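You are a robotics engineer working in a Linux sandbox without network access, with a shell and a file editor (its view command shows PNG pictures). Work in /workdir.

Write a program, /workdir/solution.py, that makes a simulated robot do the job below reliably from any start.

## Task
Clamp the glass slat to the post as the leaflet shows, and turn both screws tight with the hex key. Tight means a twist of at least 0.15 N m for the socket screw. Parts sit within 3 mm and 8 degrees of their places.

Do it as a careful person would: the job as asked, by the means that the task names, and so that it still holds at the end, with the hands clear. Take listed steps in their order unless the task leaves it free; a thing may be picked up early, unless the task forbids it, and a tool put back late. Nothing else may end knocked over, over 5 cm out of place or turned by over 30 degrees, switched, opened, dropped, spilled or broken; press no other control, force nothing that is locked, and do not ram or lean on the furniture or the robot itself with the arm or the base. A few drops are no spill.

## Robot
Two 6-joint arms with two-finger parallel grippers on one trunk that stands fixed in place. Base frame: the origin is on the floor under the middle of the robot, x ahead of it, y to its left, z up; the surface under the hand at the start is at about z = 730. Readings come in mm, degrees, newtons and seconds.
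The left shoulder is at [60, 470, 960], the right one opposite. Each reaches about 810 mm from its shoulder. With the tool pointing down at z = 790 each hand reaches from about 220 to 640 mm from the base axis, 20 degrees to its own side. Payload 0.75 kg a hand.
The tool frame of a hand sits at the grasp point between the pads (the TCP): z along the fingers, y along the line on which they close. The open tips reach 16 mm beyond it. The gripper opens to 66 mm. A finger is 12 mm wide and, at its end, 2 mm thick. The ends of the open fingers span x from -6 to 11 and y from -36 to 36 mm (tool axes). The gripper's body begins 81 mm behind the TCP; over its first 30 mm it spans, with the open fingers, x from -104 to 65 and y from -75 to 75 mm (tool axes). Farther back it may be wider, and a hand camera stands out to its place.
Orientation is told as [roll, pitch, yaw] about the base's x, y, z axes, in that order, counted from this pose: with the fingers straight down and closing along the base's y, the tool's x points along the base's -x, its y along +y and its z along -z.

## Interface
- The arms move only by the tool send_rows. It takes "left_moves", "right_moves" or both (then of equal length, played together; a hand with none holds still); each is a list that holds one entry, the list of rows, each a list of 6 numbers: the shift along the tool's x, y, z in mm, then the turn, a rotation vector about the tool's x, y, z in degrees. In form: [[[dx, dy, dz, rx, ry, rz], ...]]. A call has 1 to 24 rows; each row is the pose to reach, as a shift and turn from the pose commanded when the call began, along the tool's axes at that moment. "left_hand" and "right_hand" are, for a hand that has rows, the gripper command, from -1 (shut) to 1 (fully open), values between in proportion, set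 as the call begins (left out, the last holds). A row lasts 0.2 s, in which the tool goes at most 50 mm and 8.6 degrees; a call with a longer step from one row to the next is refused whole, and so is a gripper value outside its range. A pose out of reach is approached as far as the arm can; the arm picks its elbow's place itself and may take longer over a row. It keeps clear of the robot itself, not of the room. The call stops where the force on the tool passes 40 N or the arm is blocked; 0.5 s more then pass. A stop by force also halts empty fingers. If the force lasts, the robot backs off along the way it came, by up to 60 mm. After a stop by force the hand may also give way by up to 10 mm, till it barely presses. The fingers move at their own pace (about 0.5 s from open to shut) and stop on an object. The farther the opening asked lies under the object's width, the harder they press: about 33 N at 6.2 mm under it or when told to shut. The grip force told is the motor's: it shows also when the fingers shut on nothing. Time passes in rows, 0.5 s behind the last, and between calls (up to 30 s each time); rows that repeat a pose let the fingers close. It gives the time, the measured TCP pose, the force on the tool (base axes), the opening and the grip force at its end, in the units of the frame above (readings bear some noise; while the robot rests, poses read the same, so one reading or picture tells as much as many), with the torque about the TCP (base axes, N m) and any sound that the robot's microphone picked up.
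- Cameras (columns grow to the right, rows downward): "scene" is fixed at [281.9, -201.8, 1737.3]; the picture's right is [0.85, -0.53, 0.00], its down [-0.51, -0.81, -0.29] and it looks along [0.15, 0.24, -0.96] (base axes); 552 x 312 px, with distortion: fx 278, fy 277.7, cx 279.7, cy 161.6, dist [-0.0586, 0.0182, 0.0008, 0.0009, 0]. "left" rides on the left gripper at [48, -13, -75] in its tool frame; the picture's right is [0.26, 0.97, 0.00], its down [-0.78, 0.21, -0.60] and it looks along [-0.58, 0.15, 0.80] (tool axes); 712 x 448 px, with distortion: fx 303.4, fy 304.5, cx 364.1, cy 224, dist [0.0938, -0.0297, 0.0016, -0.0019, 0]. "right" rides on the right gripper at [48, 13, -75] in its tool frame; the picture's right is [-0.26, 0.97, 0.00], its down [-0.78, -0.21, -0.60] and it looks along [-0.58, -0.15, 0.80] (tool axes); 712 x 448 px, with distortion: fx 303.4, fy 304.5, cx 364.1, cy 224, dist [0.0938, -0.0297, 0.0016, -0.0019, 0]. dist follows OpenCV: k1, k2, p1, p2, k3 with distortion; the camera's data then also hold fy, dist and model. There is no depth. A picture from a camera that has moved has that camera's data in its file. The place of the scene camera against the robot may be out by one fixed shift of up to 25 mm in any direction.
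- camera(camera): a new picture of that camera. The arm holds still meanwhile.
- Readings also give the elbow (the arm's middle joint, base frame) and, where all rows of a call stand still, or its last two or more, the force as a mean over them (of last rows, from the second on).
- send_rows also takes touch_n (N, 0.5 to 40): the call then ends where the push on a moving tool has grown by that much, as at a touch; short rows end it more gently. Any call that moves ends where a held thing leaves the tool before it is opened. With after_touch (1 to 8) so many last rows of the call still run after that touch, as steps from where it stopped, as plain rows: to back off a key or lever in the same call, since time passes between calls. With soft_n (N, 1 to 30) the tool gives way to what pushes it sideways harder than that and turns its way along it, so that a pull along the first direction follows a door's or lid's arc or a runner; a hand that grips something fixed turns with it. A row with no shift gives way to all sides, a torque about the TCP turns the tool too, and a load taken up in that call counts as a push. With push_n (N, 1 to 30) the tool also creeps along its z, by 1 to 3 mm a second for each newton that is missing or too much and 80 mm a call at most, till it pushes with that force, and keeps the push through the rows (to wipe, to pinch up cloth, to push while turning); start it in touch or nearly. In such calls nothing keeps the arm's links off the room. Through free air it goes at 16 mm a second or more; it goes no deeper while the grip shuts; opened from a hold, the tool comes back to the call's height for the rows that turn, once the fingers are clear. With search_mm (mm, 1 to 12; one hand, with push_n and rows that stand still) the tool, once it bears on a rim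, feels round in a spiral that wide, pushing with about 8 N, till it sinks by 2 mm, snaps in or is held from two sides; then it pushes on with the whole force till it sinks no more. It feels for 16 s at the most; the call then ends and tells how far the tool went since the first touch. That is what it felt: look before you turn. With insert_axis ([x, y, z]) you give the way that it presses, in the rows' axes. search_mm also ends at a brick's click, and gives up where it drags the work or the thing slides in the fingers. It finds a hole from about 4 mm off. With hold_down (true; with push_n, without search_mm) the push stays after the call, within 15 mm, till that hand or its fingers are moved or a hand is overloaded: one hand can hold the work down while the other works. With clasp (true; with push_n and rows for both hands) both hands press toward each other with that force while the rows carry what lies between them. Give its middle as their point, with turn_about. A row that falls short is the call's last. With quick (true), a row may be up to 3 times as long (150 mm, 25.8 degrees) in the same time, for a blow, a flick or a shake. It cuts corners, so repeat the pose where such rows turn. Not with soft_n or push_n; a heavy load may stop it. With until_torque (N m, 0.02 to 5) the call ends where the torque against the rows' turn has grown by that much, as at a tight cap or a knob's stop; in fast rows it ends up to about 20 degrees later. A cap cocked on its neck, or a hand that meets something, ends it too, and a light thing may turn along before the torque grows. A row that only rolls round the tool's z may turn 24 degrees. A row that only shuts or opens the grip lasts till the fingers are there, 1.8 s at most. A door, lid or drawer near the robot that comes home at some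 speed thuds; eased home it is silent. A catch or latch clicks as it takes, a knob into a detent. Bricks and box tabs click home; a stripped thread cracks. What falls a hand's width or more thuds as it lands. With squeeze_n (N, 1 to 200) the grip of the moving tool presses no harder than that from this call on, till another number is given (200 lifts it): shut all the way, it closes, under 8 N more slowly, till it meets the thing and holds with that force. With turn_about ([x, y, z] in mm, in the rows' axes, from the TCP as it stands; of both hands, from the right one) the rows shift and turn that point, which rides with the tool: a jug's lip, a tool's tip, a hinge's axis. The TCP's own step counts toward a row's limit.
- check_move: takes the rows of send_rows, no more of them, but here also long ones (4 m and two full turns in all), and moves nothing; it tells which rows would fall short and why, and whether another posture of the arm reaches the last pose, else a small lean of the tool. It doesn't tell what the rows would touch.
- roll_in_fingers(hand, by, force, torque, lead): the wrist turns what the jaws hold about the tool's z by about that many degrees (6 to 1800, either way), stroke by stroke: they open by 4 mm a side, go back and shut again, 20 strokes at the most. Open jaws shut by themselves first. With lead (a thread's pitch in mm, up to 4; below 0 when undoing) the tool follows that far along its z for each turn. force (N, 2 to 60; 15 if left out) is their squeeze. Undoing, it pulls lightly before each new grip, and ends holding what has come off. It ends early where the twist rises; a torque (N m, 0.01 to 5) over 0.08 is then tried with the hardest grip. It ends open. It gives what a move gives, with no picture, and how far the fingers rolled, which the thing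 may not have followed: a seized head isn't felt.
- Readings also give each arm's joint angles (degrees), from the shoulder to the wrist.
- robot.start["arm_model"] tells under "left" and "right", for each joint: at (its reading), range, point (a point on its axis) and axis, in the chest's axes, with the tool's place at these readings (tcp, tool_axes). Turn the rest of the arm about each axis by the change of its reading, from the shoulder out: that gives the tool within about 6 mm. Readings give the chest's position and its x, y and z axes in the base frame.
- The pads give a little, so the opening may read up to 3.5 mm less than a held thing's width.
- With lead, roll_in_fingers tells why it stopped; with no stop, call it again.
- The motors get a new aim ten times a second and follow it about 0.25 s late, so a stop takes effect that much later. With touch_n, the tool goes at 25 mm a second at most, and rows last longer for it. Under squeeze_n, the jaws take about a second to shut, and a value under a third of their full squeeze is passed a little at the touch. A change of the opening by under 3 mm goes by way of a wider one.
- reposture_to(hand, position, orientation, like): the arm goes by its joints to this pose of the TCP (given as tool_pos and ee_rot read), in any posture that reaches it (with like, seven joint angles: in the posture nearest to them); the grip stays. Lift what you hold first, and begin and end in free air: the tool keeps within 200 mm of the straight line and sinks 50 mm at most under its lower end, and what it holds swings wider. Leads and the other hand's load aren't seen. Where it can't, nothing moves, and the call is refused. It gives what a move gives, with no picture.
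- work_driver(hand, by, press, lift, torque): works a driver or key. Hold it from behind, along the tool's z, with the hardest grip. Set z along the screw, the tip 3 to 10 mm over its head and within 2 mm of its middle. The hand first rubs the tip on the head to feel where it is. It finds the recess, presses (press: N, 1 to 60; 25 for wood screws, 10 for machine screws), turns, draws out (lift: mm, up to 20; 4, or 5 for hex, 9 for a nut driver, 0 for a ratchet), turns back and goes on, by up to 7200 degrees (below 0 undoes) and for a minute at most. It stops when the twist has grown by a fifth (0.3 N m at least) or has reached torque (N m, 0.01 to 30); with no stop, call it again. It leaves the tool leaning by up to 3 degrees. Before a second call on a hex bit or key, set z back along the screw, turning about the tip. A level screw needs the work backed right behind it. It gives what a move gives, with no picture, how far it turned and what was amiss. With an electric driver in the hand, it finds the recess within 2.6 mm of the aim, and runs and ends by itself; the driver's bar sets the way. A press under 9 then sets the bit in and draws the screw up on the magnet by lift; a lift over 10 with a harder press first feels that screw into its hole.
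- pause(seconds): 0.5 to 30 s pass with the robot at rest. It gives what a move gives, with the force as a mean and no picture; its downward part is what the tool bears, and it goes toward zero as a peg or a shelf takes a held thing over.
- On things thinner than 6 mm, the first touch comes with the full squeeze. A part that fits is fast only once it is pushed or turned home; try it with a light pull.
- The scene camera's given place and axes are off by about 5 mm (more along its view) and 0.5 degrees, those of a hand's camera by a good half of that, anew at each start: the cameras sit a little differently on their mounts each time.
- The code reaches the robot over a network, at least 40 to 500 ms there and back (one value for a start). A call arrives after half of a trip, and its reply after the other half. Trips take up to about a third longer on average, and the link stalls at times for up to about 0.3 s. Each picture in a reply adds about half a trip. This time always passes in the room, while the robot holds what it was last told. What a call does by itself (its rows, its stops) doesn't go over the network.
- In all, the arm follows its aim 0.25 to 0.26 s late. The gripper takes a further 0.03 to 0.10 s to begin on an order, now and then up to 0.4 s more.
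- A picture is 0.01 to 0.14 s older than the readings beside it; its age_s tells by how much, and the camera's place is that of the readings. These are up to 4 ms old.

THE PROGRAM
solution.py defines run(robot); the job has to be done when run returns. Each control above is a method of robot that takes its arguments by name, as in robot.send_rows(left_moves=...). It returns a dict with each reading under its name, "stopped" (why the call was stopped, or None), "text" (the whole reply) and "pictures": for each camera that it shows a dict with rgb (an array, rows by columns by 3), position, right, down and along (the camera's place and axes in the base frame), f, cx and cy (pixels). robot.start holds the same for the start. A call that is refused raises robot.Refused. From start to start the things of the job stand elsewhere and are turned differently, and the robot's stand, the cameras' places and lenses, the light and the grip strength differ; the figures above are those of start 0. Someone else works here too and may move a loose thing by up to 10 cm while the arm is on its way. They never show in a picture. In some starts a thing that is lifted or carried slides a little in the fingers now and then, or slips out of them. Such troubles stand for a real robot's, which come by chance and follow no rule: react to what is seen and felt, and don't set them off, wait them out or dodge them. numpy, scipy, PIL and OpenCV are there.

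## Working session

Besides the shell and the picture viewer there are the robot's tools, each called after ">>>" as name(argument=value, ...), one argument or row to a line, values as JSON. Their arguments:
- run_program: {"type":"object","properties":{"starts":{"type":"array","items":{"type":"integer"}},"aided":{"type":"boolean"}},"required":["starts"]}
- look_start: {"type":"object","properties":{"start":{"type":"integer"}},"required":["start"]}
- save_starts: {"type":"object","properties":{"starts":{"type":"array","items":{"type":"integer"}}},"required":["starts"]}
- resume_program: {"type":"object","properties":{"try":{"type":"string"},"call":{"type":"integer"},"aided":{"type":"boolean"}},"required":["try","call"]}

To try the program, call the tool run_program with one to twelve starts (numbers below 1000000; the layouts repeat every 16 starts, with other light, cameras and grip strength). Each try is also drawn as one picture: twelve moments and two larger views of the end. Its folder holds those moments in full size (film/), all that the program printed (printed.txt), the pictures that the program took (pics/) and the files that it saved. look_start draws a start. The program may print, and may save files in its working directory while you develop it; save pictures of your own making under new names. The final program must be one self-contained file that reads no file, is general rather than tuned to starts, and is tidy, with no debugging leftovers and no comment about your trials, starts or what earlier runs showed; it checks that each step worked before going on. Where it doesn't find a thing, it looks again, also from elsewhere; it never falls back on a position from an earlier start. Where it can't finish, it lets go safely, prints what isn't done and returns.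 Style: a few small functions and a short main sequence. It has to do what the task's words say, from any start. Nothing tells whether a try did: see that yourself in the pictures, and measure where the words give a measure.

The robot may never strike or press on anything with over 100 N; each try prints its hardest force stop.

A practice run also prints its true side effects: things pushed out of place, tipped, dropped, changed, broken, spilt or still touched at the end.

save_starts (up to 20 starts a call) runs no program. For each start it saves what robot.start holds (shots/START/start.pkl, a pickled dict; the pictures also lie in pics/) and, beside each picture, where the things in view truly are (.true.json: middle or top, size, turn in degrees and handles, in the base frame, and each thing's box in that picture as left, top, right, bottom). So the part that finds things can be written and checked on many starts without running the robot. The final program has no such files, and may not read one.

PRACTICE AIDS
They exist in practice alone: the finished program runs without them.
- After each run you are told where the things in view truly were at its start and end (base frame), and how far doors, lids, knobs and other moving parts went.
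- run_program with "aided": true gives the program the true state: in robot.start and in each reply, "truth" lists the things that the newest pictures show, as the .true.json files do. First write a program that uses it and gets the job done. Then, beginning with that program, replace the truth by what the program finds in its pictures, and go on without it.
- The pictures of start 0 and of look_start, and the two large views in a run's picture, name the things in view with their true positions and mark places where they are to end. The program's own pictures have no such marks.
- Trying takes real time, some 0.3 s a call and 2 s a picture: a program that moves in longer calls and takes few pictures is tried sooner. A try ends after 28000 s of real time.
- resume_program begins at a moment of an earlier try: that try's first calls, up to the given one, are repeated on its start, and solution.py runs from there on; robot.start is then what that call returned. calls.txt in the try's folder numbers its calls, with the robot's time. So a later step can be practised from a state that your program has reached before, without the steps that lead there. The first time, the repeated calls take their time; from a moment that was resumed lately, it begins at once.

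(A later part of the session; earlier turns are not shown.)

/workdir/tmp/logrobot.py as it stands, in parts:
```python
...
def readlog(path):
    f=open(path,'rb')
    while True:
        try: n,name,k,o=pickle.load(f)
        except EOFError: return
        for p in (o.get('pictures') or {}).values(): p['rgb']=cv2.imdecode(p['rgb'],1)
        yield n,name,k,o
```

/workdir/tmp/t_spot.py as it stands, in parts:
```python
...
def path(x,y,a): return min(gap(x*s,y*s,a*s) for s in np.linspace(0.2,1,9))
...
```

```bash
cd /workdir; cat src/f_things.py src/g_handle.py src/h_job.py src/devtools.py
```

```text
from e_bench import *

# ---------------------------------------------------------------- the things on the bench, and finding them


class Thing:
    """grips: (point for the fingertips, hand's yaw, width), in the thing's frame. period: the turn after which it
    looks the same (0: round). haunts: where to look first, from the jig. sure: the share of edges that proves it."""

    def __init__(self, name, shape, colour, haunts=(), grips=(), period=360, level=0.0, sure=0.55, rest=pose()):
        self.name, self.shape, self.colour, self.haunts, self.grips = name, shape, colour, haunts, grips
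        self.period, self.level, self.sure, self.rest = period, level, sure, rest
        self.place, self.fitted = None, False

    def turned(self, T):
        """The poses in which the thing is just as it is at T."""
        return [T @ flat(0, 0, 0, yaw) for yaw in range(0, 360, self.period or 15)]

    def rests(self, level):
        step = int(np.clip(500 / self.shape.radius, 4, 12))
        return [flat(0, 0, level, yaw) @ self.rest for yaw in range(0, self.period or 1, step)]

    def doubt(self, shift):
        """The spread of its pose, where it lies and is known to within shift."""
        tilt = 1.5 * shift if self.shape is COVER else 0.4
        return spread(shift, shift, min(shift, 1 + tilt), tilt, tilt, min(6, 100 * shift / self.shape.radius))


def around(point, width, yaws=(0, 180)):
    return [(np.array(point, float), yaw, width) for yaw in yaws]


class Bench:
    def __init__(self, robot):
        self.robot, self.arms = robot, [Arm(robot, "left"), Arm(robot, "right")]
        self.left, self.right = self.arms
        self.home = calibrate(robot, self.arms)
        right = [(-170, -190), (-170, -330), (-170, -40), (-110, -260), (-230, -260), (-190, -110), (-60, -350)]
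        left = [(70, 270), (50, 380), (-110, 380), (110, 330), (-40, 300), (120, 220), (-190, 390)]
        self.jig = Thing("jig", JIG, is_orange)
        self.jig.place = self.home
        self.rack = Thing("rack", RACK, is_wood, [(-196, -266)], period=180)
        self.stand = Thing("key's stand", STAND, is_wood, [(-10, -250)], period=90, sure=0.45)
        self.key = Thing("key", KEY, is_yellow, [(-10, -250)], around((0, 0, 89), 18), 180, sure=0.45)
        self.post = Thing("post", POST, is_grey, [(-165, -10), (-165, -70), (-165, 50)], around((0, 0, 14), 40, (90, 270)))
        self.glass = Thing("glass", GLASS, is_green, [(-125, 215)], around((0, 0, 0), 58, (90, 270)), level=12, sure=0.5)
        self.pins = [Thing("pin", PIN, is_yellow, right, around((0, 0, 15), 8, [0]), 0, sure=0.68) for _ in CLAMPS]
        self.screws = [Thing("screw", SCREW, is_dark, right, around((0, 0, 27.5), 13, [0]), 0, sure=0.65) for _ in CLAMPS]
        self.pads = [Thing("pad", PAD, is_dark, [(-160, 315)], around((0, 0, 1), 40, [0]) + around((0, 0, 1), 30, [90]),
                           180, 8, 0.7) for _ in CLAMPS]
        self.covers = [Thing("cover", COVER, is_grey, left, around((-8, 0, 7), 44) + around((-16.5, 0, 9), 57, (90, 270)),
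                             sure=0.5, rest=pose((0, 0, 1.7), turn(Y, -7.4))) for _ in CLAMPS]
        self.things = [self.jig, self.rack, self.stand, self.key, self.post, self.glass,
                       *self.pins, *self.screws, *self.pads, *self.covers]

    def besides(self, *things):
        return [other for other in self.things if other.place is not None and other not in things]

    def screens(self, thing):
        """What may hide the thing."""
        return [(other.shape, other.place) for other in self.besides(thing, self.glass)]

    def crowd(self, *things):
        """Points on all known things but these."""
        return np.vstack([carry(other.place, other.shape.points) for other in self.besides(*things)])

    # ------------------------------------------------------------ moving clear of things

    def clearance(self, tool, opening, points, load=None):
        """How far the hand, and a load (shape, pose in the hand), stay from the points and from the board."""
        x, y, z = carry(inv(tool), points).T
        back, y = TIP[2] - z, abs(y)
        parts = [(-back, back - 100, -1.2 - 0.36 * back - x, x - 8.5 - 0.2 * back, y - opening / 2 - 2.3 - 0.42 * back),
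                 (96 - back, back - 200, -104 - x, x - 65, y - 75), (68 - back, back - 130, 20 - x, x - 76, y - 38)]
        corners = [(-104, 75, -81), (-104, -75, -81), (65, 75, -81), (65, -75, -81), (76, 38, -53), (76, -38, -53)]
        least = min(min(np.max(part, 0).min() for part in parts), carry(tool, corners)[:, 2].min() - BOARD)
        if load:
            shape, held = load
            inside = abs(carry(inv(tool @ held), points) - shape.middle) - (shape.high - shape.low) / 2
            least = min(least, inside.max(1).min())
        return least

    def travel(self, arm, goal, thing=None, opening=None):
        """Go to goal: up, across at a height that clears everything, and down."""
        other = self.left if arm is self.right else self.right
        if np.linalg.norm(twist(other.tool, parking(other))[:3]) > 60:
            self.travel(other, parking(other))
        start, points = arm.tool, self.crowd(thing)
        load = thing and (thing.shape, inv(start) @ thing.place)
        first, last = arm.q, arm.solve(goal)
        hang = carry(start, TIP)[2] - carry(thing.place, thing.shape.points)[:, 2].min() if thing else 0
        for level in np.arange(BOARD + 50 + hang, 1000, 15):
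            a, b = (moved(T, (0, 0, max(0, level - carry(T, TIP)[2]))) for T in (start, goal))
            way = [pose(a[:3, 3] + share * (b - a)[:3, 3], arm.place(first + share * (last - first))[:3, :3])
                   for share in np.linspace(0, 1, 20)]
            if min(self.clearance(T, 66, points, load) for T in way) > 18:
                break
        arm.move(*[T for T in (a, b) if T[2, 3] > 1 + (start if T is a else goal)[2, 3]], goal,
                 pace=30 if thing else 45, opening=opening)
        if thing:
            thing.place = arm.tool @ load[1]

    # ------------------------------------------------------------ looking

    def behold(self, point, distance, number=0, arms=None):
        """A view of the point from the arm that is nearer; each number gives another side."""
        points = self.crowd()
        for arm in sorted(arms or self.arms, key=lambda arm: np.linalg.norm(point - arm.shoulder)):
            bearing = np.degrees(np.arctan2(*(point - arm.shoulder)[1::-1]))
            for back in range(0, 200, 25):
                stand = vantage(arm, point, distance + back, bearing * 0.6 + (0, 40, -40, 80, -80)[number % 5], 8)
                if stand is not None and self.clearance(stand, 66, points) > 20:
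                    self.travel(arm, stand, opening=66)
                    return arm.look()
        return None

    def judge(self, view, thing, guess, doubt, start=None, reaches=(8, 6, 4, 3, 2, 2)):
        """The thing's pose near guess, and how well the view bears it out."""
        T, share = view.fit(thing.shape, guess, doubt, self.screens(thing), reaches, start)
        skin = view.project(carry(T, thing.shape.skin))
        skin = skin[view.shows(skin)]
        coloured = len(skin) == 0 or view.sample(np.float32(view.tint(thing.colour)), skin).mean() > 0.3
        return T, share * coloured

    def recognise(self, view, thing, middle, reach, level):
        """The best pose for the thing that the view offers near middle, and its merit."""
        tried, best = [], (None, 0.0)
        twins = [other for other in self.besides(thing, self.jig, self.post) if {other, thing} != {self.key, self.stand}]
        for guess in view.scan(thing.shape, thing.rests(level), middle, reach, view.tint(thing.colour)):
            centre = carry(guess, thing.shape.middle[None])
            if any(other.shape.gap(other.place, centre) < 0 for other in twins) or any(
                    np.linalg.norm(carry(guess, thing.shape.skin) - carry(T, thing.shape.skin), axis=1).max() < 9 for T in tried):
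                continue
            tried.append(guess)
            T, merit = self.judge(view, thing, guess, thing.doubt(6), reaches=(9, 7, 5, 4, 3, 2, 2)[2 * (thing.shape.radius < 60):])
            shown = len(view.edges_of(thing.shape, T)[0]) / max(1, len(view.edges_of(thing.shape, T, through=True)[0]))
            best = max(best, (T, merit * min(1, shown / 0.65)), key=lambda one: one[1])
            if len(tried) == 12:
                break
        return best

    def find(self, thing):
        """Look for the thing: where it was last, where it belongs, and then all over the board."""
        last, thing.place = thing.place, None
        spots = [] if last is None else [carry(last, thing.shape.middle)] * 2
        spots += [carry(self.home, (x, y, 15)) for x, y in list(thing.haunts) * 2]
        spots += [carry(self.home, (x, y, 15)) for x in (-190, 0) for y in (0, -170, 170, -340, 340)]
        for number, spot in enumerate(spots):
            view, level = self.behold(spot, 240 + thing.shape.radius * 0.6, number // max(1, len(thing.haunts))), BOARD + thing.level
            T, merit = self.recognise(view, thing, spot, 150, level) if view else (None, 0)
            dbg("find", thing.name, number, merit, None if T is None else T[:3, 3]); view and snap(view, [] if T is None else [(thing.shape, T)])  #DBG
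            if merit > thing.sure - 0.12:
                thing.place, spot = T, carry(T, thing.shape.middle)
                view = self.behold(spot, 150 + thing.shape.radius, number + 1)
                T, merit = self.recognise(view, thing, T[:3, 3], 0 if thing.period == 0 else 60, T[2, 3] - thing.rest[2, 3]) if view else (None, 0)
                dbg("  close", merit, None if T is None else (T[:3, 3], round(yaw_of(T)), round(tilt_of(T)))); view and snap(view, [] if T is None else [(thing.shape, T)])  #DBG
                thing.place = T if merit > thing.sure else None
                if thing.place is not None:
                    return
        raise Trouble(f"the {thing.name} is not to be found")

    def refit(self, view, thing, shift):
        """Update the pose of a thing that should be within about shift of its place; tell whether it is."""
        doubt = thing.doubt(shift)
        starts = (thing.place, view.sweep(thing.shape, thing.place, self.screens(thing), 6 * shift))
        T, merit = max((self.judge(view, thing, thing.place, doubt, start) for start in starts), key=lambda one: one[1])
        dbg("refit", thing.name, merit, twist(thing.place, T)); snap(view, [(thing.shape, T, self.screens(thing))])  #DBG
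        if merit > thing.sure - 0.08:
            thing.place = T
        return merit > thing.sure - 0.08
from f_things import *

# ---------------------------------------------------------------- picking up and putting down

LEANS = (0, 10, -10, 20, -20, 30, -30, 40, 50)


class Mishap(Trouble):
    """A step went wrong in a way that a fresh try may mend."""


def raised(T, height):
    return moved(T, (0, 0, height))


def ease(bench, arm, tool, opening, points):
    """A cost for this pose of the hand: infinite where it is out of reach or runs into something."""
    strain = arm.strain(tool)
    room = bench.clearance(tool, opening, points) if strain < 0 else 0
    return np.inf if room < 1.5 else 0.5 * max(0, strain + 25) + 3 * max(0, 10 - room) + 0.03 * abs(arm.solve(tool)[5])


def plan(bench, thing, goals, arms, grips=None, leans=LEANS):
    """The best (arm, tool pose that takes the thing, tool pose that sets it at one of the goals, width), or None."""
    points, options = bench.crowd(thing), []
    for arm in arms:
        for point, yaw, width in grips or thing.grips:
            for lean in leans:
                grip = hand_at(point + (0, 0, 4 * abs(np.sin(np.radians(lean)))), yaw, lean)
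                ends = [min(((ease(bench, arm, T @ grip, opening, points), T @ grip) for T in places), key=lambda one: one[0])
                        for places, opening in ((thing.turned(thing.place), width + 18), (goals, width + 8))]
                options.append((ends[0][0] + ends[1][0] + abs(lean), arm, ends[0][1], ends[1][1], width))
    best = min(options, key=lambda one: one[0])
    return best[1:] if best[0] < np.inf else None


def home_in(arm, goal, across=1.2, along=1.5, spot=TIP, tries=5):
    """Correct until the tool's spot is that near its goal."""
    for _ in range(tries):
        miss = arm.miss(goal, spot)
        if np.hypot(*miss[:2]) < across and abs(miss[2]) < along and np.linalg.norm(miss[3:]) < 1.5:
            return True
        arm.shift(0.85 * arm.correction(goal, spot, np.array([across, across, along, 1.5, 1.5, 1.5]) / 3), 3)
    return False


def take(bench, arm, thing, tool, width):
    """Close the hand on the thing, following it by sight on the way down; give its pose in the hand."""
    grip, opening = inv(thing.place) @ tool, min(66, width + 18)
    tall = carry(thing.place, thing.shape.points)[:, 2].max() - carry(tool, TIP)[2]
    bench.travel(arm, raised(tool, tall + 40), opening=opening)
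    for shift, height in ((3, tall + 8), (1.2, 1)):
        if not bench.refit(arm.look(), thing, shift):
            raise Mishap(f"the {thing.name} is not where it was")
        if height == 1:
            home_in(arm, raised(thing.place @ grip, tall + 8), min(2.5, (opening - width) / 4), 5)
        arm.move(raised(thing.place @ grip, height), pace=8)
    home_in(arm, thing.place @ grip, 1.5, 1.3)
    dbg("take", thing.name, arm.miss(thing.place @ grip))  #DBG
    arm.grip(0, squeeze_n=200)
    held = inv(arm.tool) @ thing.place
    held[1, 3] = (inv(grip))[1, 3]
    dbg("  width", arm.width, width)  #DBG
    if not width - 4.5 < arm.width < width + 2.5:
        raise Mishap(f"the {thing.name} is not in the hand")
    return held


def check_hold(bench, arm, thing, held, width, view=None):
    """See how the thing sits in the hand now."""
    thing.place, view = arm.tool @ held, view or arm.look()
    doubt = swing(thing.place, carry(arm.tool, TIP), 1.5, 2.5)
    starts = (thing.place, view.sweep(thing.shape, thing.place, reach=20))
    T, merit = view.best_fit(thing.shape, thing.place, doubt, starts)
    dbg("hold", thing.name, merit, arm.width, twist(held, inv(arm.tool) @ T)); snap(view, [(thing.shape, T)])  #DBG
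    if arm.width < width - 4.5:
        raise Mishap(f"the {thing.name} has left the hand")
    if merit > 0.4:
        thing.place = T
    return inv(arm.tool) @ thing.place


def let_go(arm, width, rise=30):
    arm.grip(min(66, width + 12))
    arm.move(raised(arm.tool, rise), pace=10)


def lift(bench, arm, thing, held, height=25):
    arm.move(raised(arm.tool, height), pace=8)
    thing.place = arm.tool @ held


def set_down(bench, arm, thing, held, width, goal):
    """Stand the held thing at goal, on something flat."""
    bench.travel(arm, raised(goal @ inv(held), 20), thing)
    held = check_hold(bench, arm, thing, held, width)
    tool = goal @ inv(held)
    arm.move(raised(tool, 6), pace=6)
    home_in(arm, raised(tool, 6), 2.5, 2.5, tries=3)
    for _ in range(3):
        height = -arm.miss(tool)[2]
        arm.shift(arm.correction(raised(tool, -1.5), TIP, np.array([1, 1, 0.3, 0.4, 0.4, 0.4])), 5)
        dbg("down", arm.miss(tool), arm.reply[arm.side + "_force"])  #DBG
        if height + arm.miss(tool)[2] < 0.6 or arm.miss(tool)[2] > -0.6:
            break
    thing.place = arm.tool @ held
    let_go(arm, width)
    if not bench.refit(arm.look(), thing, 2):
        raise Mishap(f"the {thing.name} did not stay where it was put")


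def shift_thing(bench, thing, goals, arms, **choice):
    """Carry the thing to the handiest of the goals."""
    way = plan(bench, thing, goals, arms, **choice)
    if way is None:
        raise Trouble(f"no grip serves to move the {thing.name}")
    arm, first, last, width = way
    goal = last @ inv(first) @ thing.place
    held = take(bench, arm, thing, first, width)
    lift(bench, arm, thing, held)
    set_down(bench, arm, thing, held, width, goal)


def persist(bench, thing, step, *args, tries=4):
    """Do a step with a thing; after a mishap, let go, find the thing again and start over."""
    for attempt in range(tries):
        try:
            if thing.place is None or attempt:
                bench.find(thing)
            return step(bench, thing, *args)
        except Mishap as mishap:
            dbg("MISHAP", mishap)  #DBG
            reason = mishap
            for arm in bench.arms:
                if arm.reply[arm.side + "_grasp_force"] > 3:
                    let_go(arm, arm.width)
    raise Trouble(str(reason))
from g_handle import *

# ---------------------------------------------------------------- making room, and moving the jig

RESTS = [(np.array([-51.0, y, 22]), yaw, width) for y in CLAMPS for yaw, width in ((0, 29), (180, 29), (90, 13), (270, 13))]


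def between(a, b, share):
    return moved(a, twist(a, b) * share)


def swept(bench, spot):
    return [between(bench.home, spot, share) for share in np.linspace(0, 1, 9)]


def work_spot(bench):
    """The nearest pose of the jig at which the right hand reaches both screws from straight above."""
    fixed = np.vstack([carry(t.place, t.shape.points) for t in (bench.rack, bench.stand, bench.glass, *bench.pads)])
    options = [(np.hypot(x, y) + 1.5 * yaw + 2 * max(0, -200 - x), bench.home @ flat(x, y, 0, yaw))
               for x in range(-60, -225, -5) for y in range(30, -120, -5) for yaw in range(0, 91, 15)]
    for _, spot in sorted(options, key=lambda one: one[0]):
        tools = [hand_at(carry(spot, point), yaw_of(spot)) for point in ((12, 62, 155), (12, -62, 155), (45, 0, 60))]
        if all(bench.right.strain(T) < -4 for T in tools) and min(JIG.gap(T, fixed) for T in swept(bench, spot)) > 8:
            return spot
    raise Trouble("there is no room for the jig within reach")


def put_aside(bench, thing, spot):
    """Move the thing to a free part of the board, unless it is out of the jig's way."""
    def in_the_way(T):
        return min(JIG.gap(jig, carry(T, thing.shape.points)) for jig in swept(bench, spot)) < 28

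    if not in_the_way(thing.place):
        return
    crowd, options = bench.crowd(thing), []
    yaws = (90, 270) if thing is bench.post else (0,)
    for T in (bench.home @ flat(x, y, 0, yaw) for x in range(-250, 70, 10) for y in range(-405, -190, 10) for yaw in yaws):
        corners = carry(inv(bench.home) @ T, [thing.shape.low, thing.shape.high])
        if corners[:, 1].min() > -425 and corners[:, 0].min() > -250:
            room = min(thing.shape.gap(T, crowd), 45) - (thing is not bench.post) * 0.3 * max(0, corners[0, 0] + 130)
            options.append((0.03 * np.linalg.norm(twist(thing.place, T)[:3]) - room, T))
    goals = [T for _, T in sorted(options, key=lambda one: one[0]) if not in_the_way(T)][:8]
    shift_thing(bench, thing, [U for T in goals[:1 if thing.period == 0 else 8] for U in thing.turned(T)], [bench.right])
import numpy as np,cv2,pickle,os
np.set_printoptions(suppress=True,precision=1,linewidth=220)
ON=[False]; ROBOT=[None]; N=[0]
def dbg(*a):
    if not ON[0]: return
    r=ROBOT[0]
    with open('dbg.txt','a') as f: print(f'[{r.calls}]' if r else '',*[round(float(x),2) if isinstance(x,(float,np.floating)) else x for x in a],file=f)
def snap(v,items,name=''):
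    if not ON[0]: return
    from dev import draw
    r=ROBOT[0]; n=r.calls if r else N[0]; N[0]+=1
    cv2.imwrite(f'v{n:04d}.jpg',draw(v,items,2,gamma=.6)[...,::-1],[1,80])
def mark(name,state):
    if not ON[0]: return
    r=ROBOT[0]; dbg('MARK',name); r.save(name,state)
```

```bash
cd /workdir; cat tmp/logrobot.py tmp/replay.py tmp/vs.py tmp/dev.py; tail -40 runs/015_start3/dbg.txt | cut -c1-220; tail -22 runs/015_start3/calls.txt | cut -c1-200
```

```text
import pickle,cv2,numpy as np,io,os,devtools
class Log:
    """dev wrapper: counts calls, streams replies to log.pk (pictures as png)"""
    def __init__(s,robot,first=0):
        s._r=robot; s.start=robot.start; s.Refused=robot.Refused; s.calls=first; s.f=open('log.pk','wb'); s.truth={}; s.put('start',{},robot.start)
        devtools.ON[0]=True; devtools.ROBOT[0]=s
    def put(s,name,k,o):
        o=dict(o)
        if o.get('pictures'): o['pictures']={c:{**p,'rgb':cv2.imencode('.jpg',np.ascontiguousarray(p['rgb']),[1,97,cv2.IMWRITE_JPEG_SAMPLING_FACTOR,cv2.IMWRITE_JPEG_SAMPLING_FACTOR_444])[1]} for c,p in o['pictures'].items()}
        pickle.dump((s.calls,name,k,o),s.f); s.f.flush()
    def __getattr__(s,name):
        if name.startswith('__'): raise AttributeError(name)
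        f=getattr(s._r,name)
        def call(**k):
            o=f(**k); s.calls+=1; s.put(name,k,o); s.last=o
            if name=='send_rows' and o['stopped'] or name not in('send_rows','camera'): devtools.dbg('  !',name,o['stopped'],'|',' '.join(l for l in o['text'].split('\n') if not l.startswith(('left_','right_','chest','time','truth')))[:400])
            return o
        return call
    def save(s,name,state):
        class P(pickle.Pickler):
            def persistent_id(_,o): return 'robot' if o is s else None
        P(open(f'state_{s.calls:04d}_{name}.pkl','wb')).dump(state)
    def load(s,path):
        class U(pickle.Unpickler):
            def persistent_load(_,i): return s
        return U(open(path,'rb')).load()
def readlog(path):
    f=open(path,'rb')
    while True:
        try: n,name,k,o=pickle.load(f)
        except EOFError: return
        for p in (o.get('pictures') or {}).values(): p['rgb']=cv2.imdecode(p['rgb'],1)
        yield n,name,k,o
import sys,glob,pickle; sys.path[:0]=['/workdir/tmp','/workdir/src']
from logrobot import readlog
from dev import draw,save
from e_bench import *
class Fake:
    def camera(s,camera): return s.o
def state(path,R=None):
    class U(pickle.Unpickler):
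        def persistent_load(_,i): return R
    return U(open(path,'rb')).load()
def views(d,lo=0,hi=9999):
    """yield (call number, arm, view, truth) using the calibrated arms of the run"""
    R=Fake(); st=state(sorted(glob.glob(d+'/state_*'))[0],R); arms=st[0] if isinstance(st,tuple) else st.arms; A={a.side:a for a in arms}; truth={}
    for n,name,k,o in readlog(d+'/log.pk'):
        R.o=o
        if 'left_tool_pos' in o:
            for a in arms: a.read(o)
        if name=='camera' and k['camera']!='scene' and lo<=n<=hi: yield n,A[k['camera']],A[k['camera']].look(),o.get('truth'),st
import sys,glob,cv2,numpy as np
# vs.py RUN start list cols [x0 y0 x1 y1] [scale]
d=glob.glob('/workdir/runs/%03d_start%s'%(int(sys.argv[1]),sys.argv[2]))[0]; idx=[int(i) for i in sys.argv[3].split(',')]; cols=int(sys.argv[4])
c=[2*int(x) for x in sys.argv[5:9]] or [0,0,1424,896]; k=float(sys.argv[9]) if len(sys.argv)>9 else min(1,1600/cols/(c[2]-c[0]))
ims=[]
for i in idx:
    f=glob.glob(f'{d}/v{i:03d}*.jpg')[0]; im=cv2.resize(cv2.imread(f)[c[1]:c[3],c[0]:c[2]],None,fx=k,fy=k,interpolation=cv2.INTER_AREA); cv2.putText(im,f.split('/')[-1][1:-4],(4,16),0,.55,(0,0,255),2); ims.append(im)
h,w=ims[0].shape[:2]; W=np.zeros((h*((len(ims)+cols-1)//cols),w*cols,3),np.uint8)
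for j,i in enumerate(ims): W[j//cols*h:j//cols*h+i.shape[0],j%cols*w:j%cols*w+i.shape[1]]=i[:h,:w]
cv2.imwrite('/workdir/tmp/a.png',W)
import sys,pickle,glob,json
sys.path.insert(0,'/workdir/src')
from b_vision import *
np.set_printoptions(suppress=True,precision=2,linewidth=200)
def draw(v,items,scale=1,crop=None,gamma=0.7):
    im=(255*(v.rgb/255.)**gamma).astype(np.uint8)
    x0,y0=0,0
    if crop: x0,y0=crop[:2]; im=im[crop[1]:crop[3],crop[0]:crop[2]]
    im=cv2.resize(im,None,fx=scale,fy=scale,interpolation=cv2.INTER_CUBIC)
    cols=[(0,255,0),(0,255,255),(255,0,255),(255,255,0),(0,128,255)]
    for j,it in enumerate(items):
        _,px,n,w=v.edges_of(*it)
        for p in px: cv2.circle(im,tuple(np.int32(((p-[x0,y0]+.5)*scale-.5)*16)),10 if scale<3 else 16,cols[j%5],-1,cv2.LINE_AA,4)
    return im
def save(ims,cols=2,name='/workdir/tmp/a.png'):
    h=max(i.shape[0] for i in ims); w=max(i.shape[1] for i in ims)
    W=np.zeros((h*((len(ims)+cols-1)//cols),w*cols,3),np.uint8)
    for k,i in enumerate(ims): W[k//cols*h:k//cols*h+i.shape[0],k%cols*w:k%cols*w+i.shape[1]]=i
    cv2.imwrite(name,W[...,::-1])
def toolpose(st,s): return pose(st[s+'_tool_pos'],Rotation.from_euler('xyz',st[s+'_ee_rot'],degrees=True).as_matrix()@np.diag([-1.,1,-1]))
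def logpics(path):
    log=pickle.load(open(path,'rb')); out=[]
    if isinstance(log[0],dict): return [(L['side'],L['state'],L['pic'],L['truth']) for L in log]
    st=log[0][2]
    for n,k,o,note in log:
        if n=='camera': out.append((k['camera'],st,o['pictures'][k['camera']],o.get('truth')))
        elif 'left_tool_pos' in o: st=o
    return out
MOUNT={s:pose((48,sg*13,-75),Rotation.from_euler('ZXZ',[-90+sg*14.84,36.62,180],degrees=True).as_matrix()) for s,sg in (('left',-1),('right',1))}
def finger_shape(w):
    S=Shape()
    for sg in (-1,1):
        y=sg*w/2
        S.line((8.5,y,15.2),(-1.2,y,15.2),X,X,count=8,weight=2)
        S.line((-1.2,y,15.2),(-19.2,y+sg*4.96,-35),X,X,count=25)
        S.line((8.5,y+sg*2.3,15.2),(16.1,y+sg*18.1,-22),X,X,count=25)
    return S
def mount(st,side):
    v=View(st['pictures'][side],MOUNT[side]); S=finger_shape(st[side+'_width'])
    T,q=v.fit(S,np.eye(4),spread(3,3,3,.3,.3,.3),start=v.sweep(S,np.eye(4),reach=26))
    return inv(T)@MOUNT[side]
def handview(p,st,side,M):
    v=View(p,M); w=st[side+'_width']
    for sg in (-1,1):
        for part in ([(8.5,0,15.2),(8.5,2.3,15.2),(-1.2,0,15.2),(-1.2,2.3,15.2),(-19.2,5,-35),(-27,7,-57),(20,25,-40),(20,7,-40),(10,8,-57)],
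                     [(22,6,-42),(22,27,-42),(25,6,-50),(25,27,-50),(25,6,-58),(25,27,-58),(20,6,-64),(20,27,-64),(20,7,-38),(20,27,-38),(0,8,-60)]):
            c=carry(inv(M),(np.array(part)+[0,w/2,0])*[1,sg,1]); r=c[:,:2]/c[:,2:]
            px=r*(1+np.minimum((r**2).sum(1,keepdims=True),1)*0.07)*v.focal+v.centre
            cv2.fillConvexPoly(v.free,cv2.convexHull(np.int32(px.round())),0)
    v.free=cv2.erode(v.free,np.ones((7,7),np.uint8))
    v.camera=toolpose(st,side)@M
    return v
def topview(v,T,z,xr,yr,res):
    xs=np.arange(xr[1],xr[0],-res); ys=np.arange(yr[1],yr[0],-res)
    G=np.stack(np.broadcast_arrays(xs[:,None],ys[None],z),-1)
    return v.sample(v.rgb,v.project(carry(T,G))).astype(np.uint8)
def runviews(run,start):
    path=glob.glob(f'/workdir/runs/{run:03d}_start{start}/log.pkl')[0]
    st0=pickle.load(open(f'/workdir/shots/{start}/start.pkl','rb')); M={s:mount(st0,s) for s in ('left','right')}
    out=[]
    for side,st,p,tr in logpics(path):
        v=handview(p,st,side,M[side]); v.side=side; v.st=st; v.M=M[side]; v.truth=tr; out.append(v)
    return out
def calib(build,th,items,reaches=(5,4,3,2,2,2),sig=3.0,verbose=True):
    """items: list of [view,guess,spread,T,others]; th: dict name->value (names starting with _ are fixed)"""
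    names=[k for k in th if k[0]!='_']; th={k:v+1.37e-2*(k[0]!='_') for k,v in th.items()}; th0=dict(th)
    for reach in reaches:
        S=build(th); Sd=[build({**th,k:th[k]+1e-4}) for k in names]
        H=np.eye(len(names))/sig**2; g=np.array([th0[k]-th[k] for k in names])/sig**2; rs=[]
        for it in items:
            v,G,C,T,oth=it
            T,q=v.fit(S,G,C,oth,reaches=(reach,reach),start=T); it[3]=T
            P,px,n,w=v.edges_of(S,T,oth); keep=v.kept
            if len(P)<10: continue
            o,s=v.match(px,n,reach); A=v.slopes(P,n,T[:3,3]); eye=carry(inv(T),v.camera[:3,3])
            B=np.stack([((v.project(carry(T,D.outline(eye)[0][keep]))-px)*n).sum(1)/1e-4 for D in Sd],1)
            W=w*s/(1+(o/(0.35*reach))**2)**2; pr=np.linalg.inv(C+1e-6*np.eye(6))
            AA=np.linalg.inv(A.T@(W[:,None]*A)+pr); AB=A.T@(W[:,None]*B)
            H+=B.T@(W[:,None]*B)-AB.T@AA@AB; g+=B.T@(W*o)-AB.T@AA@(A.T@(W*o)+pr@twist(T,G)); rs.append(abs(o[s>0.5]))
        d=np.linalg.solve(H,g)
        for k,x in zip(names,d): th[k]+=x
    if verbose: print({k:round(float(v),2) for k,v in th.items()},'median',np.median(np.concatenate(rs)).round(3),'sd',np.sqrt(np.diag(np.linalg.inv(H))))
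    return th
[222] find post 0 0.7 [ 504.54 -154.85  742.08]
[224]   close 0.76 (array([ 502.9 , -156.71,  742.76]), -42, 0)
[226] refit post 0.72 [-0.49 -0.13  0.34  0.09 -0.12 -0.5 ]
[228] refit post 0.68 [ 1.   -0.43 -0.12  0.08 -0.03  0.53]
[231] take post [ 0.19 -0.82  0.52 -0.25 -0.29 -0.16]
[232]   width 39.7 40
[234]   ! send_rows stopped in row 5 (right hand): the arm was blocked; the commanded pose is now the measured one | right joints allow a turn about the tool's z of: [190.0, -160.0] stops so far: 7 stopped in row 5 (righ
[235] hold post 0.81 39.7 [-0.51 -0.09  0.81 -0.16 -0.86 -0.3 ]
[236]   ! send_rows stopped in row 21 (right hand): the arm was blocked (hand on something outside); the commanded pose is now the measured one | right joints allow a turn about the tool's z of: [180.0, -160.0] stops so 
[237]   ! send_rows stopped in row 6 (right hand): the arm was blocked; the commanded pose is now the measured one | right joints allow a turn about the tool's z of: [170.0, -170.0] stops so far: 9 stopped in row 6 (righ
[238]   ! send_rows stopped in row 6 (right hand): the arm was blocked; the commanded pose is now the measured one | right joints allow a turn about the tool's z of: [170.0, -170.0] stops so far: 10 stopped in row 6 (rig
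[239]   ! send_rows stopped in row 6 (right hand): the arm was blocked; the commanded pose is now the measured one | right joints allow a turn about the tool's z of: [170.0, -170.0] stops so far: 11 stopped in row 6 (rig
[240]   ! send_rows stopped in row 5 (right hand): the force on the tool passed its limit at 40 N (the readings are from after the stop); the commanded pose is now the measured one | right joints allow a turn about the t
[240] down [  98.13 -172.75   -9.38   -4.47   -2.62  -22.51] [1.8, 1.0, -0.3]
[241]   ! send_rows stopped in row 5 (right hand): the arm was blocked; the commanded pose is now the measured one | right joints allow a turn about the tool's z of: [170.0, -170.0] stops so far: 13, the hardest at 40 N 
[241] down [  97.19 -172.34   -9.07   -4.53   -2.83  -22.4 ] [-4.1, -2.0, 1.2]
[244] refit post 0.31 [ 0.79  3.71  3.18  0.17 -0.19  2.71]
[244] MISHAP the post did not stay where it was put
[246] find post 0 0.49 [ 530.41 -215.8   743.61]
[248]   close 0.43 (array([ 530.45, -213.36,  745.48]), -61, 0)
[250] find post 1 0.44 [ 537.1  -212.54  744.66]
[252]   close 0.55 (array([ 530.04, -216.24,  748.14]), -64, 0)
[255] find post 2 0.32 [532.18 -90.74 742.71]
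[258] find post 3 0.21 [ 492.57 -144.97  741.99]
[261] find post 4 0.23 [514.85  68.75 741.86]
[263] find post 5 0.31 [513.23  15.97 742.24]
[266] find post 6 0.35 [ 471.83 -103.47  741.39]
[269] find post 7 0.21 [528.99 -59.96 741.91]
[271] find post 8 0.39 [ 472.03 -105.05  742.24]
[274] find post 9 0.45 [ 530.36 -212.92  744.89]
[276]   close 0.49 (array([ 529.15, -215.63,  747.39]), -63, 0)
[279] find post 10 0.21 [435.39 290.19 741.76]
[282] find post 11 0.6 [ 531.86 -205.45  743.18]
[284]   close 0.54 (array([ 530.46, -217.58,  745.72]), -64, 0)
[287] find post 12 0.27 [331.01 389.77 741.49]
[287] find post 13 0 None
[287] find post 14 0 None
[289] find post 15 0.24 [715.1  207.85 741.92]
[292] find post 16 0.38 [ 536.98 -208.04  741.94]
[295] find post 17 0.25 [637.08 338.44 741.85]
274 566.2 s camera
275 573.5 s send_rows
276 573.7 s camera
277 577.8 s send_rows
278 582.1 s send_rows
279 582.3 s camera
280 590.6 s send_rows
281 594.7 s send_rows
282 594.9 s camera
283 603.6 s send_rows
284 603.9 s camera
285 608.8 s send_rows
286 611.5 s send_rows
287 611.7 s camera
288 619.8 s send_rows
289 619.9 s camera
290 626.8 s send_rows
291 628.9 s send_rows
292 629.0 s camera
293 635.7 s send_rows
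294 637.9 s send_rows
295 638.0 s camera
```

```bash
cd /workdir; sed -i 's/v{i:03d}/v{i:04d}/' tmp/vs.py; for s in 3 6 12; do echo == $s; grep -n -E "^\[(1[5-9][0-9]|2[0-2][0-9])\]" runs/015_start$s/dbg.txt | grep -v -E "find|close" | cut -c1-170 | head -42; done
```

```text
== 3
79:[156] MARK found
80:[156] spot [-138.98 -116.23    0.      0.      0.     45.  ]
81:[158] refit pin 0.58 [0.74 0.69 0.02 0.02 0.03 0.04]
82:[158] MISHAP the pin is not where it was
85:[164] refit pin 0.62 [1.31 0.82 0.11 0.03 0.04 0.03]
86:[166] refit pin 0.7 [ 0.03 -0.6  -0.15 -0.03  0.07 -0.23]
87:[170] take pin [ 1.42  0.12  1.22  0.21 -0.12 -0.12]
88:[171]   width 6.5 8
89:[174] hold pin 0.77 6.5 [-1.61 -0.08 -0.74  0.17 -0.14  0.01]
90:[177] down [-0.47 -1.23 -0.05 -0.3   0.2  -0.05] [-6.1, -2.9, 1.0]
91:[180] refit pin 0.78 [-0.13 -0.26  0.13 -0.01  0.08  0.04]
92:[182] refit screw 0.83 [ 0.67 -0.09 -0.11  0.06 -0.14 -0.1 ]
93:[184] refit screw 0.86 [ 0.12 -0.15  0.33  0.06 -0.13 -0.05]
94:[190] take screw [-0.15 -1.39 -0.96 -0.12  0.24 -0.47]
95:[191]   width 12.1 13
96:[194] hold screw 0.84 12.1 [-0.74 -0.93 -0.08  1.46 -0.69 -0.01]
97:[196] down [-1.45 -0.86 -0.35 -0.18 -0.19  0.12] [-3.8, -1.4, 5.6]
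98:[199] refit screw 0.82 [-0.5   0.19 -0.48  0.04 -0.18 -0.52]
99:[201] refit post 0.76 [-0.3   1.91 -1.24 -0.19  0.05  0.2 ]
100:[203] refit post 0.78 [ 0.02  0.12 -0.19  0.38 -0.01  0.26]
101:[207] take post [-0.65 -0.34 -0.99  0.02 -0.07 -0.05]
102:[208]   width 39.9 40
103:[210]   ! send_rows stopped in row 4 (right hand): the arm was blocked; the commanded pose is now the measured one | right joints allow a turn about the tool's z of: 
104:[211] hold post 0.74 39.9 [-0.32 -0.4   0.06  0.23 -2.02  0.1 ]
105:[213]   ! send_rows stopped in row 21 (right hand): the arm was blocked (hand on something outside); the commanded pose is now the measured one | right joints allow a
106:[214]   ! send_rows stopped in row 5 (right hand): the arm was blocked (hand on something outside); the commanded pose is now the measured one | right joints allow a 
107:[215]   ! send_rows stopped in row 5 (right hand): the arm was blocked (hand on something outside); the commanded pose is now the measured one | right joints allow a 
108:[216]   ! send_rows stopped in row 5 (right hand): the arm was blocked (hand on something outside); the commanded pose is now the measured one | right joints allow a 
109:[217]   ! send_rows stopped in row 6 (right hand): the arm was blocked (hand on something outside); the commanded pose is now the measured one | right joints allow a 
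110:[217] down [ 155.42 -226.32   -0.62   -0.85   -2.36  -40.23] [-4.3, -1.8, -0.8]
111:[220] refit post 0.2 [ 1.81  1.44  1.72  0.05 -0.04  0.25]
112:[220] MISHAP the post did not stay where it was put
115:[226] refit post 0.72 [-0.49 -0.13  0.34  0.09 -0.12 -0.5 ]
116:[228] refit post 0.68 [ 1.   -0.43 -0.12  0.08 -0.03  0.53]
== 6
== 12
80:[167] MARK found
81:[167] spot [-125.51  -43.55    0.      0.      0.      0.  ]
82:[170] refit screw 0.77 [-0.08 -1.19  0.45 -0.02 -0.07  0.17]
83:[172] refit screw 0.8 [-0.13  0.86  0.32  0.03 -0.12 -0.16]
84:[174] take screw [ 0.92  0.7   0.37  0.14 -0.02 -0.17]
85:[175]   width 11.6 13
86:[178] hold screw 0.77 11.6 [ 0.87 -0.11  0.38  0.2  -0.4  -0.03]
87:[181] down [ 0.59 -0.22  0.5  -0.04 -0.16  0.02] [-1.5, 0.7, 4.3]
88:[184] refit screw 0.78 [ 0.09 -0.1  -0.84  0.12 -0.16 -0.12]
89:[186] refit post 0.81 [-0.17 -1.3  -0.84 -0.15 -0.06  0.03]
90:[188] refit post 0.78 [-0.15 -0.06 -0.02 -0.05 -0.01  0.  ]
91:[189] take post [ 0.32  0.49 -0.51 -0.18  0.13  0.01]
92:[190]   width 39.8 40
93:[192]   ! send_rows stopped in row 4 (right hand): the arm was blocked; the commanded pose is now the measured one | right joints allow a turn about the tool's z of: [
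94:[193] hold post 0.78 39.8 [-0.44 -0.35 -0.05  0.9   0.18  0.  ]
95:[201] down [-2.37  0.16 -7.48  0.02  0.83 -0.33] [1.4, 1.8, 12.6]
96:[202] down [-2.48  0.28 -7.4   0.12  0.83 -0.13] [5.8, 1.0, 15.3]
97:[205] refit post 0.3 [-0.29  1.92 -0.49 -0.07  0.1   0.44]
98:[205] MISHAP the post did not stay where it was put
```

View /workdir/runs/015_start3/film.png

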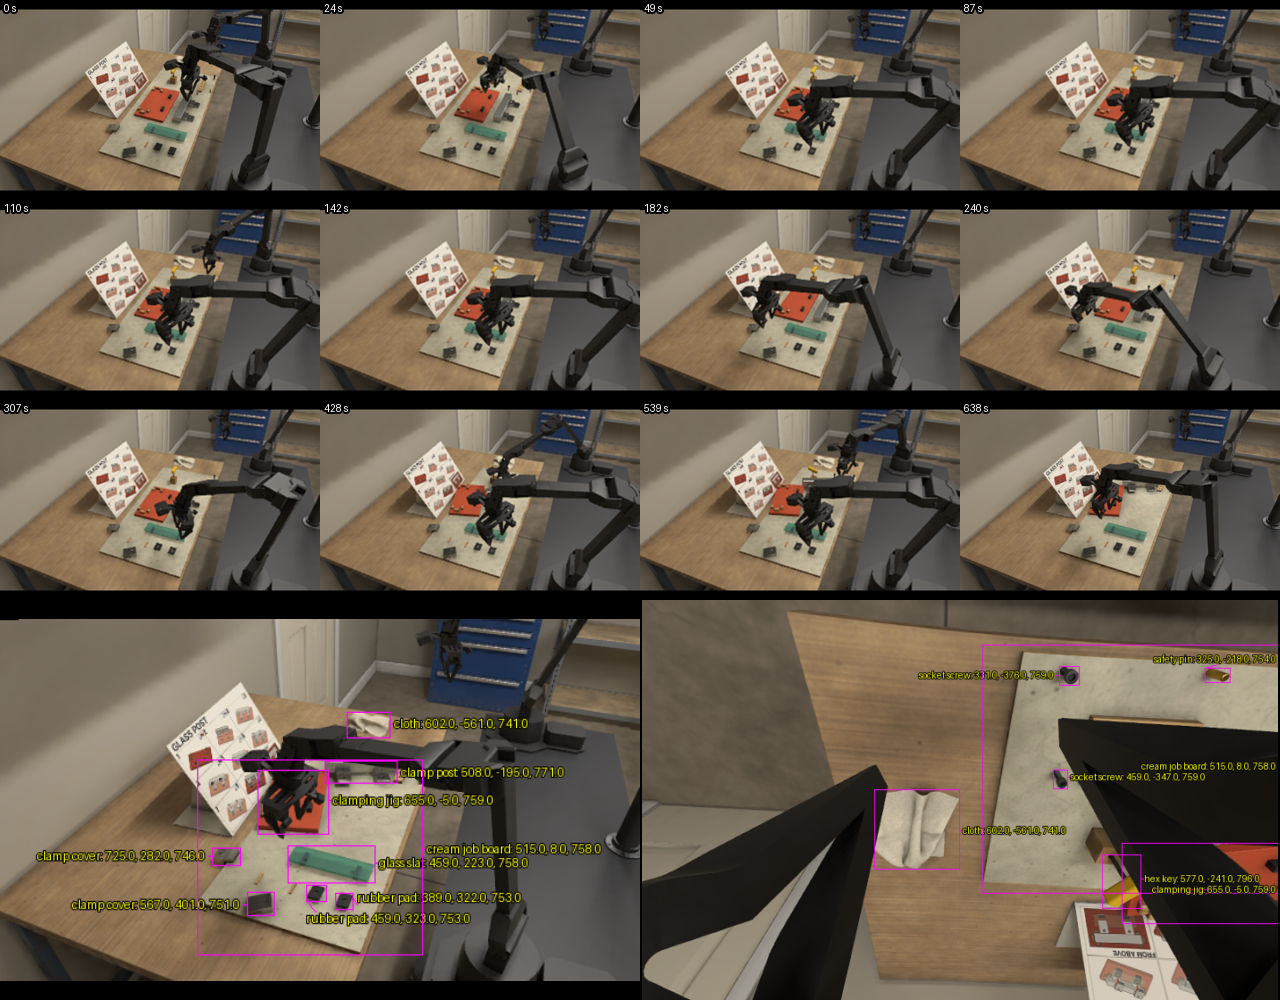

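```bash
cd /workdir; cat > tmp/lg.py <<'E'
import sys,glob; sys.path[:0]=['/workdir/tmp','/workdir/src']
from logrobot import readlog
import numpy as np
np.set_printoptions(suppress=True,precision=1,linewidth=220)
# lg.py RUN start lo hi side [truthname]
d=glob.glob('/workdir/runs/%03d_start%s'%(int(sys.argv[1]),sys.argv[2]))[0]; lo,hi=int(sys.argv[3]),int(sys.argv[4]); s=sys.argv[5]; names=sys.argv[6:]
for n,name,k,o in readlog(d+'/log.pk'):
    if lo<=n<=hi:
        tr=[(t['name'],np.round(t['centre'],1).tolist(),round(t.get('yaw',0),1),round(t.get('tilt',0),1)) for t in (o.get('truth') or []) if any(m in t['name'] for m in names)]
        if name=='camera': print(n,'cam',*tr); continue
        m=k.get(s+'_moves'); last=np.array(m[0][-1]) if m else None
        print(n,name if name!='send_rows' else len(m[0]) if m else '-',last,'|',np.array(o[s+'_tool_pos']),np.array(o[s+'_ee_rot']),'F',np.array(o[s+'_force']),'w',o[s+'_width'],(o['stopped'] or '')[:30])
E
python tmp/lg.py 15 3 206 221 right post; python tmp/lg.py 15 12 189 206 right post; cat runs/015_start6/dbg.txt | grep -v -E "find|close" | sed -n 14,60p | cut -c1-150
```

```text
206 3 [-12.5  -4.4 -24.4   2.   -2.1  -0.7] | [433.4   2.  765.5] [ 1.8 -7.5 93.1] F [ 1.4  1.8 -3.9] w 58.1 
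207 3 [-3.5 -0.4 -8.7  0.4 -0.5 -0.2] | [434.3   3.8 771.6] [ 1.5 -7.9 93.3] F [ 5.3  5.9 -4. ] w 58.1 
208 3 [0. 0. 0. 0. 0. 0.] | [434.2   3.7 771.8] [ 1.5 -7.8 93.3] F [ 7.7  8.7 -1.1] w 39.9 
209 4 [ -5.1  -0.7 -30.3   0.5  -0.2   0.3] | [428.8  -2.4 772.7] [ 3.1 -6.1 93.2] F [ 4.8  5.7 -6.7] w 39.9 
210 24 [ 410.8 -185.7  -77.4   14.9    1.2   89.7] | [423.9 -10.9 786.4] [ 5.4 -2.9 92.5] F [ -8.9 -11.   -4.2] w 39.9 stopped in row 4 (right hand):
211 cam ('clamp post', [390.0, -7.0, 778.0], -90.0, 6)
212 24 [120.7 -68.5 -35.2   5.6  -3.3  28.4] | [ 476.  -118.9  773.5] [ 4.9 -0.8 69.4] F [ 10.4  16.7 -11.7] w 45.1 
213 24 [  81.8 -119.3   11.1    3.6   -0.2   28.5] | [ 504.3 -162.3  775.9] [ 3.  -1.9 55.8] F [-4.8 -3.4 -2.4] w 41.9 stopped in row 21 (right hand)
214 6 [ 132.9 -184.1  -32.3    5.1   -3.7   43. ] | [ 495.3 -164.3  774.5] [ 3.  -2.3 52.2] F [-12.8  -9.2  -1.5] w 41.2 stopped in row 5 (right hand):
215 6 [ 121.5 -197.4  -21.1    5.9   -2.5   40. ] | [ 492.2 -169.   774.3] [ 2.4 -2.8 47.5] F [-8.1 -4.1 -2.3] w 40.6 stopped in row 5 (right hand):
216 6 [ 100.5 -208.1  -19.6    5.7   -2.    36.3] | [ 491.4 -171.3  773.7] [ 1.9 -3.5 44.5] F [-6.7 -1.7 -1.7] w 41.6 stopped in row 5 (right hand):
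217 10 [ 112.3 -246.   -15.7    6.8   -1.8   40.1] | [ 492.  -171.7  773.3] [ 1.5 -3.6 43.5] F [-4.3 -1.8 -0.8] w 41.6 stopped in row 6 (right hand):
218 3 [0. 0. 0. 0. 0. 0.] | [ 491.6 -170.9  773.3] [ 1.6 -3.7 42.9] F [-3.7 -1.1 -0.3] w 52.5 
219 4 [ -6.8   0.9 -34.6   0.   -0.6   0.6] | [ 490.2 -171.5  790.4] [ 1.9 -2.1 42.4] F [-0.4 -1.  -4. ] w 52.5 
220 cam ('clamp post', [474.0, -142.0, 762.0], -133.0, 0)
221 6 [  66.7   74.3 -179.5    4.5   -2.5   16.6] | [ 391.9 -167.7  977.8] [-1.8 -6.1 25.4] F [5.9 6.2 1.2] w 66.0 
189 4 [-0.7  3.1 31.4 -0.  -0.2 -0.1] | [382.4 -41.1 773. ] [  -2.7    1.7 -100.9] F [2.  3.5 2. ] w 57.8 
190 3 [0. 0. 0. 0. 0. 0.] | [382.4 -41.2 771.7] [  -2.8    1.4 -100.9] F [-4.6 -3.4  5.6] w 39.8 
191 4 [ 10.2   1.8 -52.5  -1.2   2.3  -0.3] | [380.9 -44.4 786.1] [  -3.7   -0.1 -100.7] F [  1.    0.8 -10.9] w 39.8 
192 24 [-407.   321.3  -63.5   -2.3   -1.4  -95. ] | [371.4 -56.1 801.7] [  -6.4   -5.2 -100.2] F [-3.9 -2.5 -5.7] w 39.8 stopped in row 4 (right hand):
193 cam ('clamp post', [400.0, -58.0, 790.0], 86.0, 8)
194 24 [-104.9   96.5  -14.2   -3.1    4.9  -26.2] | [ 442.6 -180.   799.2] [ -7.1   1.1 -74.9] F [ 8.6  5.2 -9.7] w 39.8 
195 24 [-142.2   38.8   14.    -2.     0.8  -26.5] | [ 497.9 -267.6  792.9] [ -2.    7.2 -45.5] F [-27.1   8.8  -2.4] w 39.9 
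196 24 [-141.5  -32.3   -4.6   -2.5   -1.4  -27. ] | [ 579.  -411.   784.8] [  3.3   5.1 -16.6] F [-26.2   3.6  -1.3] w 41.5 
197 13 [-60.6 -49.7  -2.7  -0.7  -1.7 -14.9] | [ 627.4 -491.9  786.1] [ 4.8  0.7 -6.3] F [-16.3   2.7  -3.4] w 41.0 
198 3 [-4.2 -4.6  6.3  0.6 -1.  -0.1] | [ 631.8 -495.   782.8] [ 4.3 -0.3 -6.2] F [-12.4   1.5  -0.6] w 40.1 
199 3 [ 4.3 -1.4  6.5  0.   0.9  0.1] | [ 632.8 -495.8  780.7] [ 4.4 -0.6 -6. ] F [-5.3  1.3  2.9] w 39.5 
200 3 [ 4.1 -0.6  3.4  0.   0.8  0.4] | [ 632.5 -496.   780.4] [ 4.4 -0.6 -5.9] F [15.6  1.4  7.1] w 39.5 
201 5 [ 2.2 -1.   9.7  0.   0.4  0.6] | [ 632.  -496.1  779.7] [ 4.4 -1.  -6. ] F [ 1.4  1.8 12.6] w 39.5 
202 5 [ 2.3 -0.9  8.9  0.1  0.7  0.4] | [ 632.1 -496.2  779.6] [ 4.3 -1.  -6.2] F [ 5.8  1.  15.3] w 39.5 
203 3 [0. 0. 0. 0. 0. 0.] | [ 623.1 -497.9  759.4] [ 4.2  1.7 -6.9] F [-8.3  0.1  1.4] w 51.6 
204 4 [ -8.2   3.6 -63.8   0.   -3.2  -0.6] | [ 621.9 -499.2  793.1] [ 4.   1.5 -7. ] F [-2.2  1.  -6.3] w 51.8 
205 cam ('clamp post', [620.0, -465.0, 769.0], 180.0, 6)
206 6 [  87.6   53.7 -178.7   -0.5   -7.9   -1.9] | [ 547.8 -452.3  985.2] [ 4.4 -8.4 -5.7] F [9.2 0.6 1.3] w 65.9 
[101] MARK found
[101] spot [-209.79 -100.44    0.      0.      0.     75.  ]
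[104] refit screw 0.8 [-0.32 -0.55  0.34  0.08 -0.07 -0.  ]
[106] refit screw 0.83 [ 0.91  0.7   0.96  0.03 -0.06 -0.02]
[108] take screw [ 0.17 -0.72 -0.92 -0.22  0.04 -0.06]
[109]   width 12.0 13
[112] hold screw 0.77 12.0 [ 0.27 -0.5  -0.31  0.95 -1.05 -0.03]
[114] down [-0.67 -1.12 -0.93 -0.23 -0.09  0.01] [-7.5, -5.7, 2.7]
[115] down [-2.57 -1.6  -0.62 -0.27  0.58 -0.06] [3.6, 2.8, 8.9]
[118] refit screw 0.83 [-0.91  0.11 -0.03  0.13 -0.04  0.17]
[120] refit post 0.76 [ 0.37 -1.15 -1.87 -0.07 -0.14  0.19]
[122] refit post 0.78 [ 0.22  0.86  0.69 -0.28 -0.11  0.06]
[128] take post [-0.78  0.3   0.23 -0.01  0.   -0.1 ]
[129]   width 39.7 40
[131]   ! send_rows stopped in row 4 (right hand): the arm was blocked; the commanded pose is now the measured one | right joints allow a turn about t
[132] hold post 0.8 39.7 [-0.56 -0.17 -0.82  0.61  0.25 -0.12]
[135]   ! send_rows stopped in row 19 (right hand): the arm was blocked; the commanded pose is now the measured one | right joints allow a turn about 
[138]   ! send_rows stopped in row 3 (right hand): the arm was blocked; the commanded pose is now the measured one | right joints allow a turn about t
[139] down [  9.35 -28.85 -10.54  -1.66  -0.31   0.11] [-19.2, 9.9, 8.0]
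[141]   ! send_rows stopped in row 5 (right hand): the held thing left the tool; the commanded pose is now the measured one | right joints allow a tur
[142] refit post 0.1 [ 2.42 -0.56  1.25  0.08 -0.11 -0.31]
[142] MISHAP the post did not stay where it was put
[148] MARK aside
[148] cpu 71.47
```

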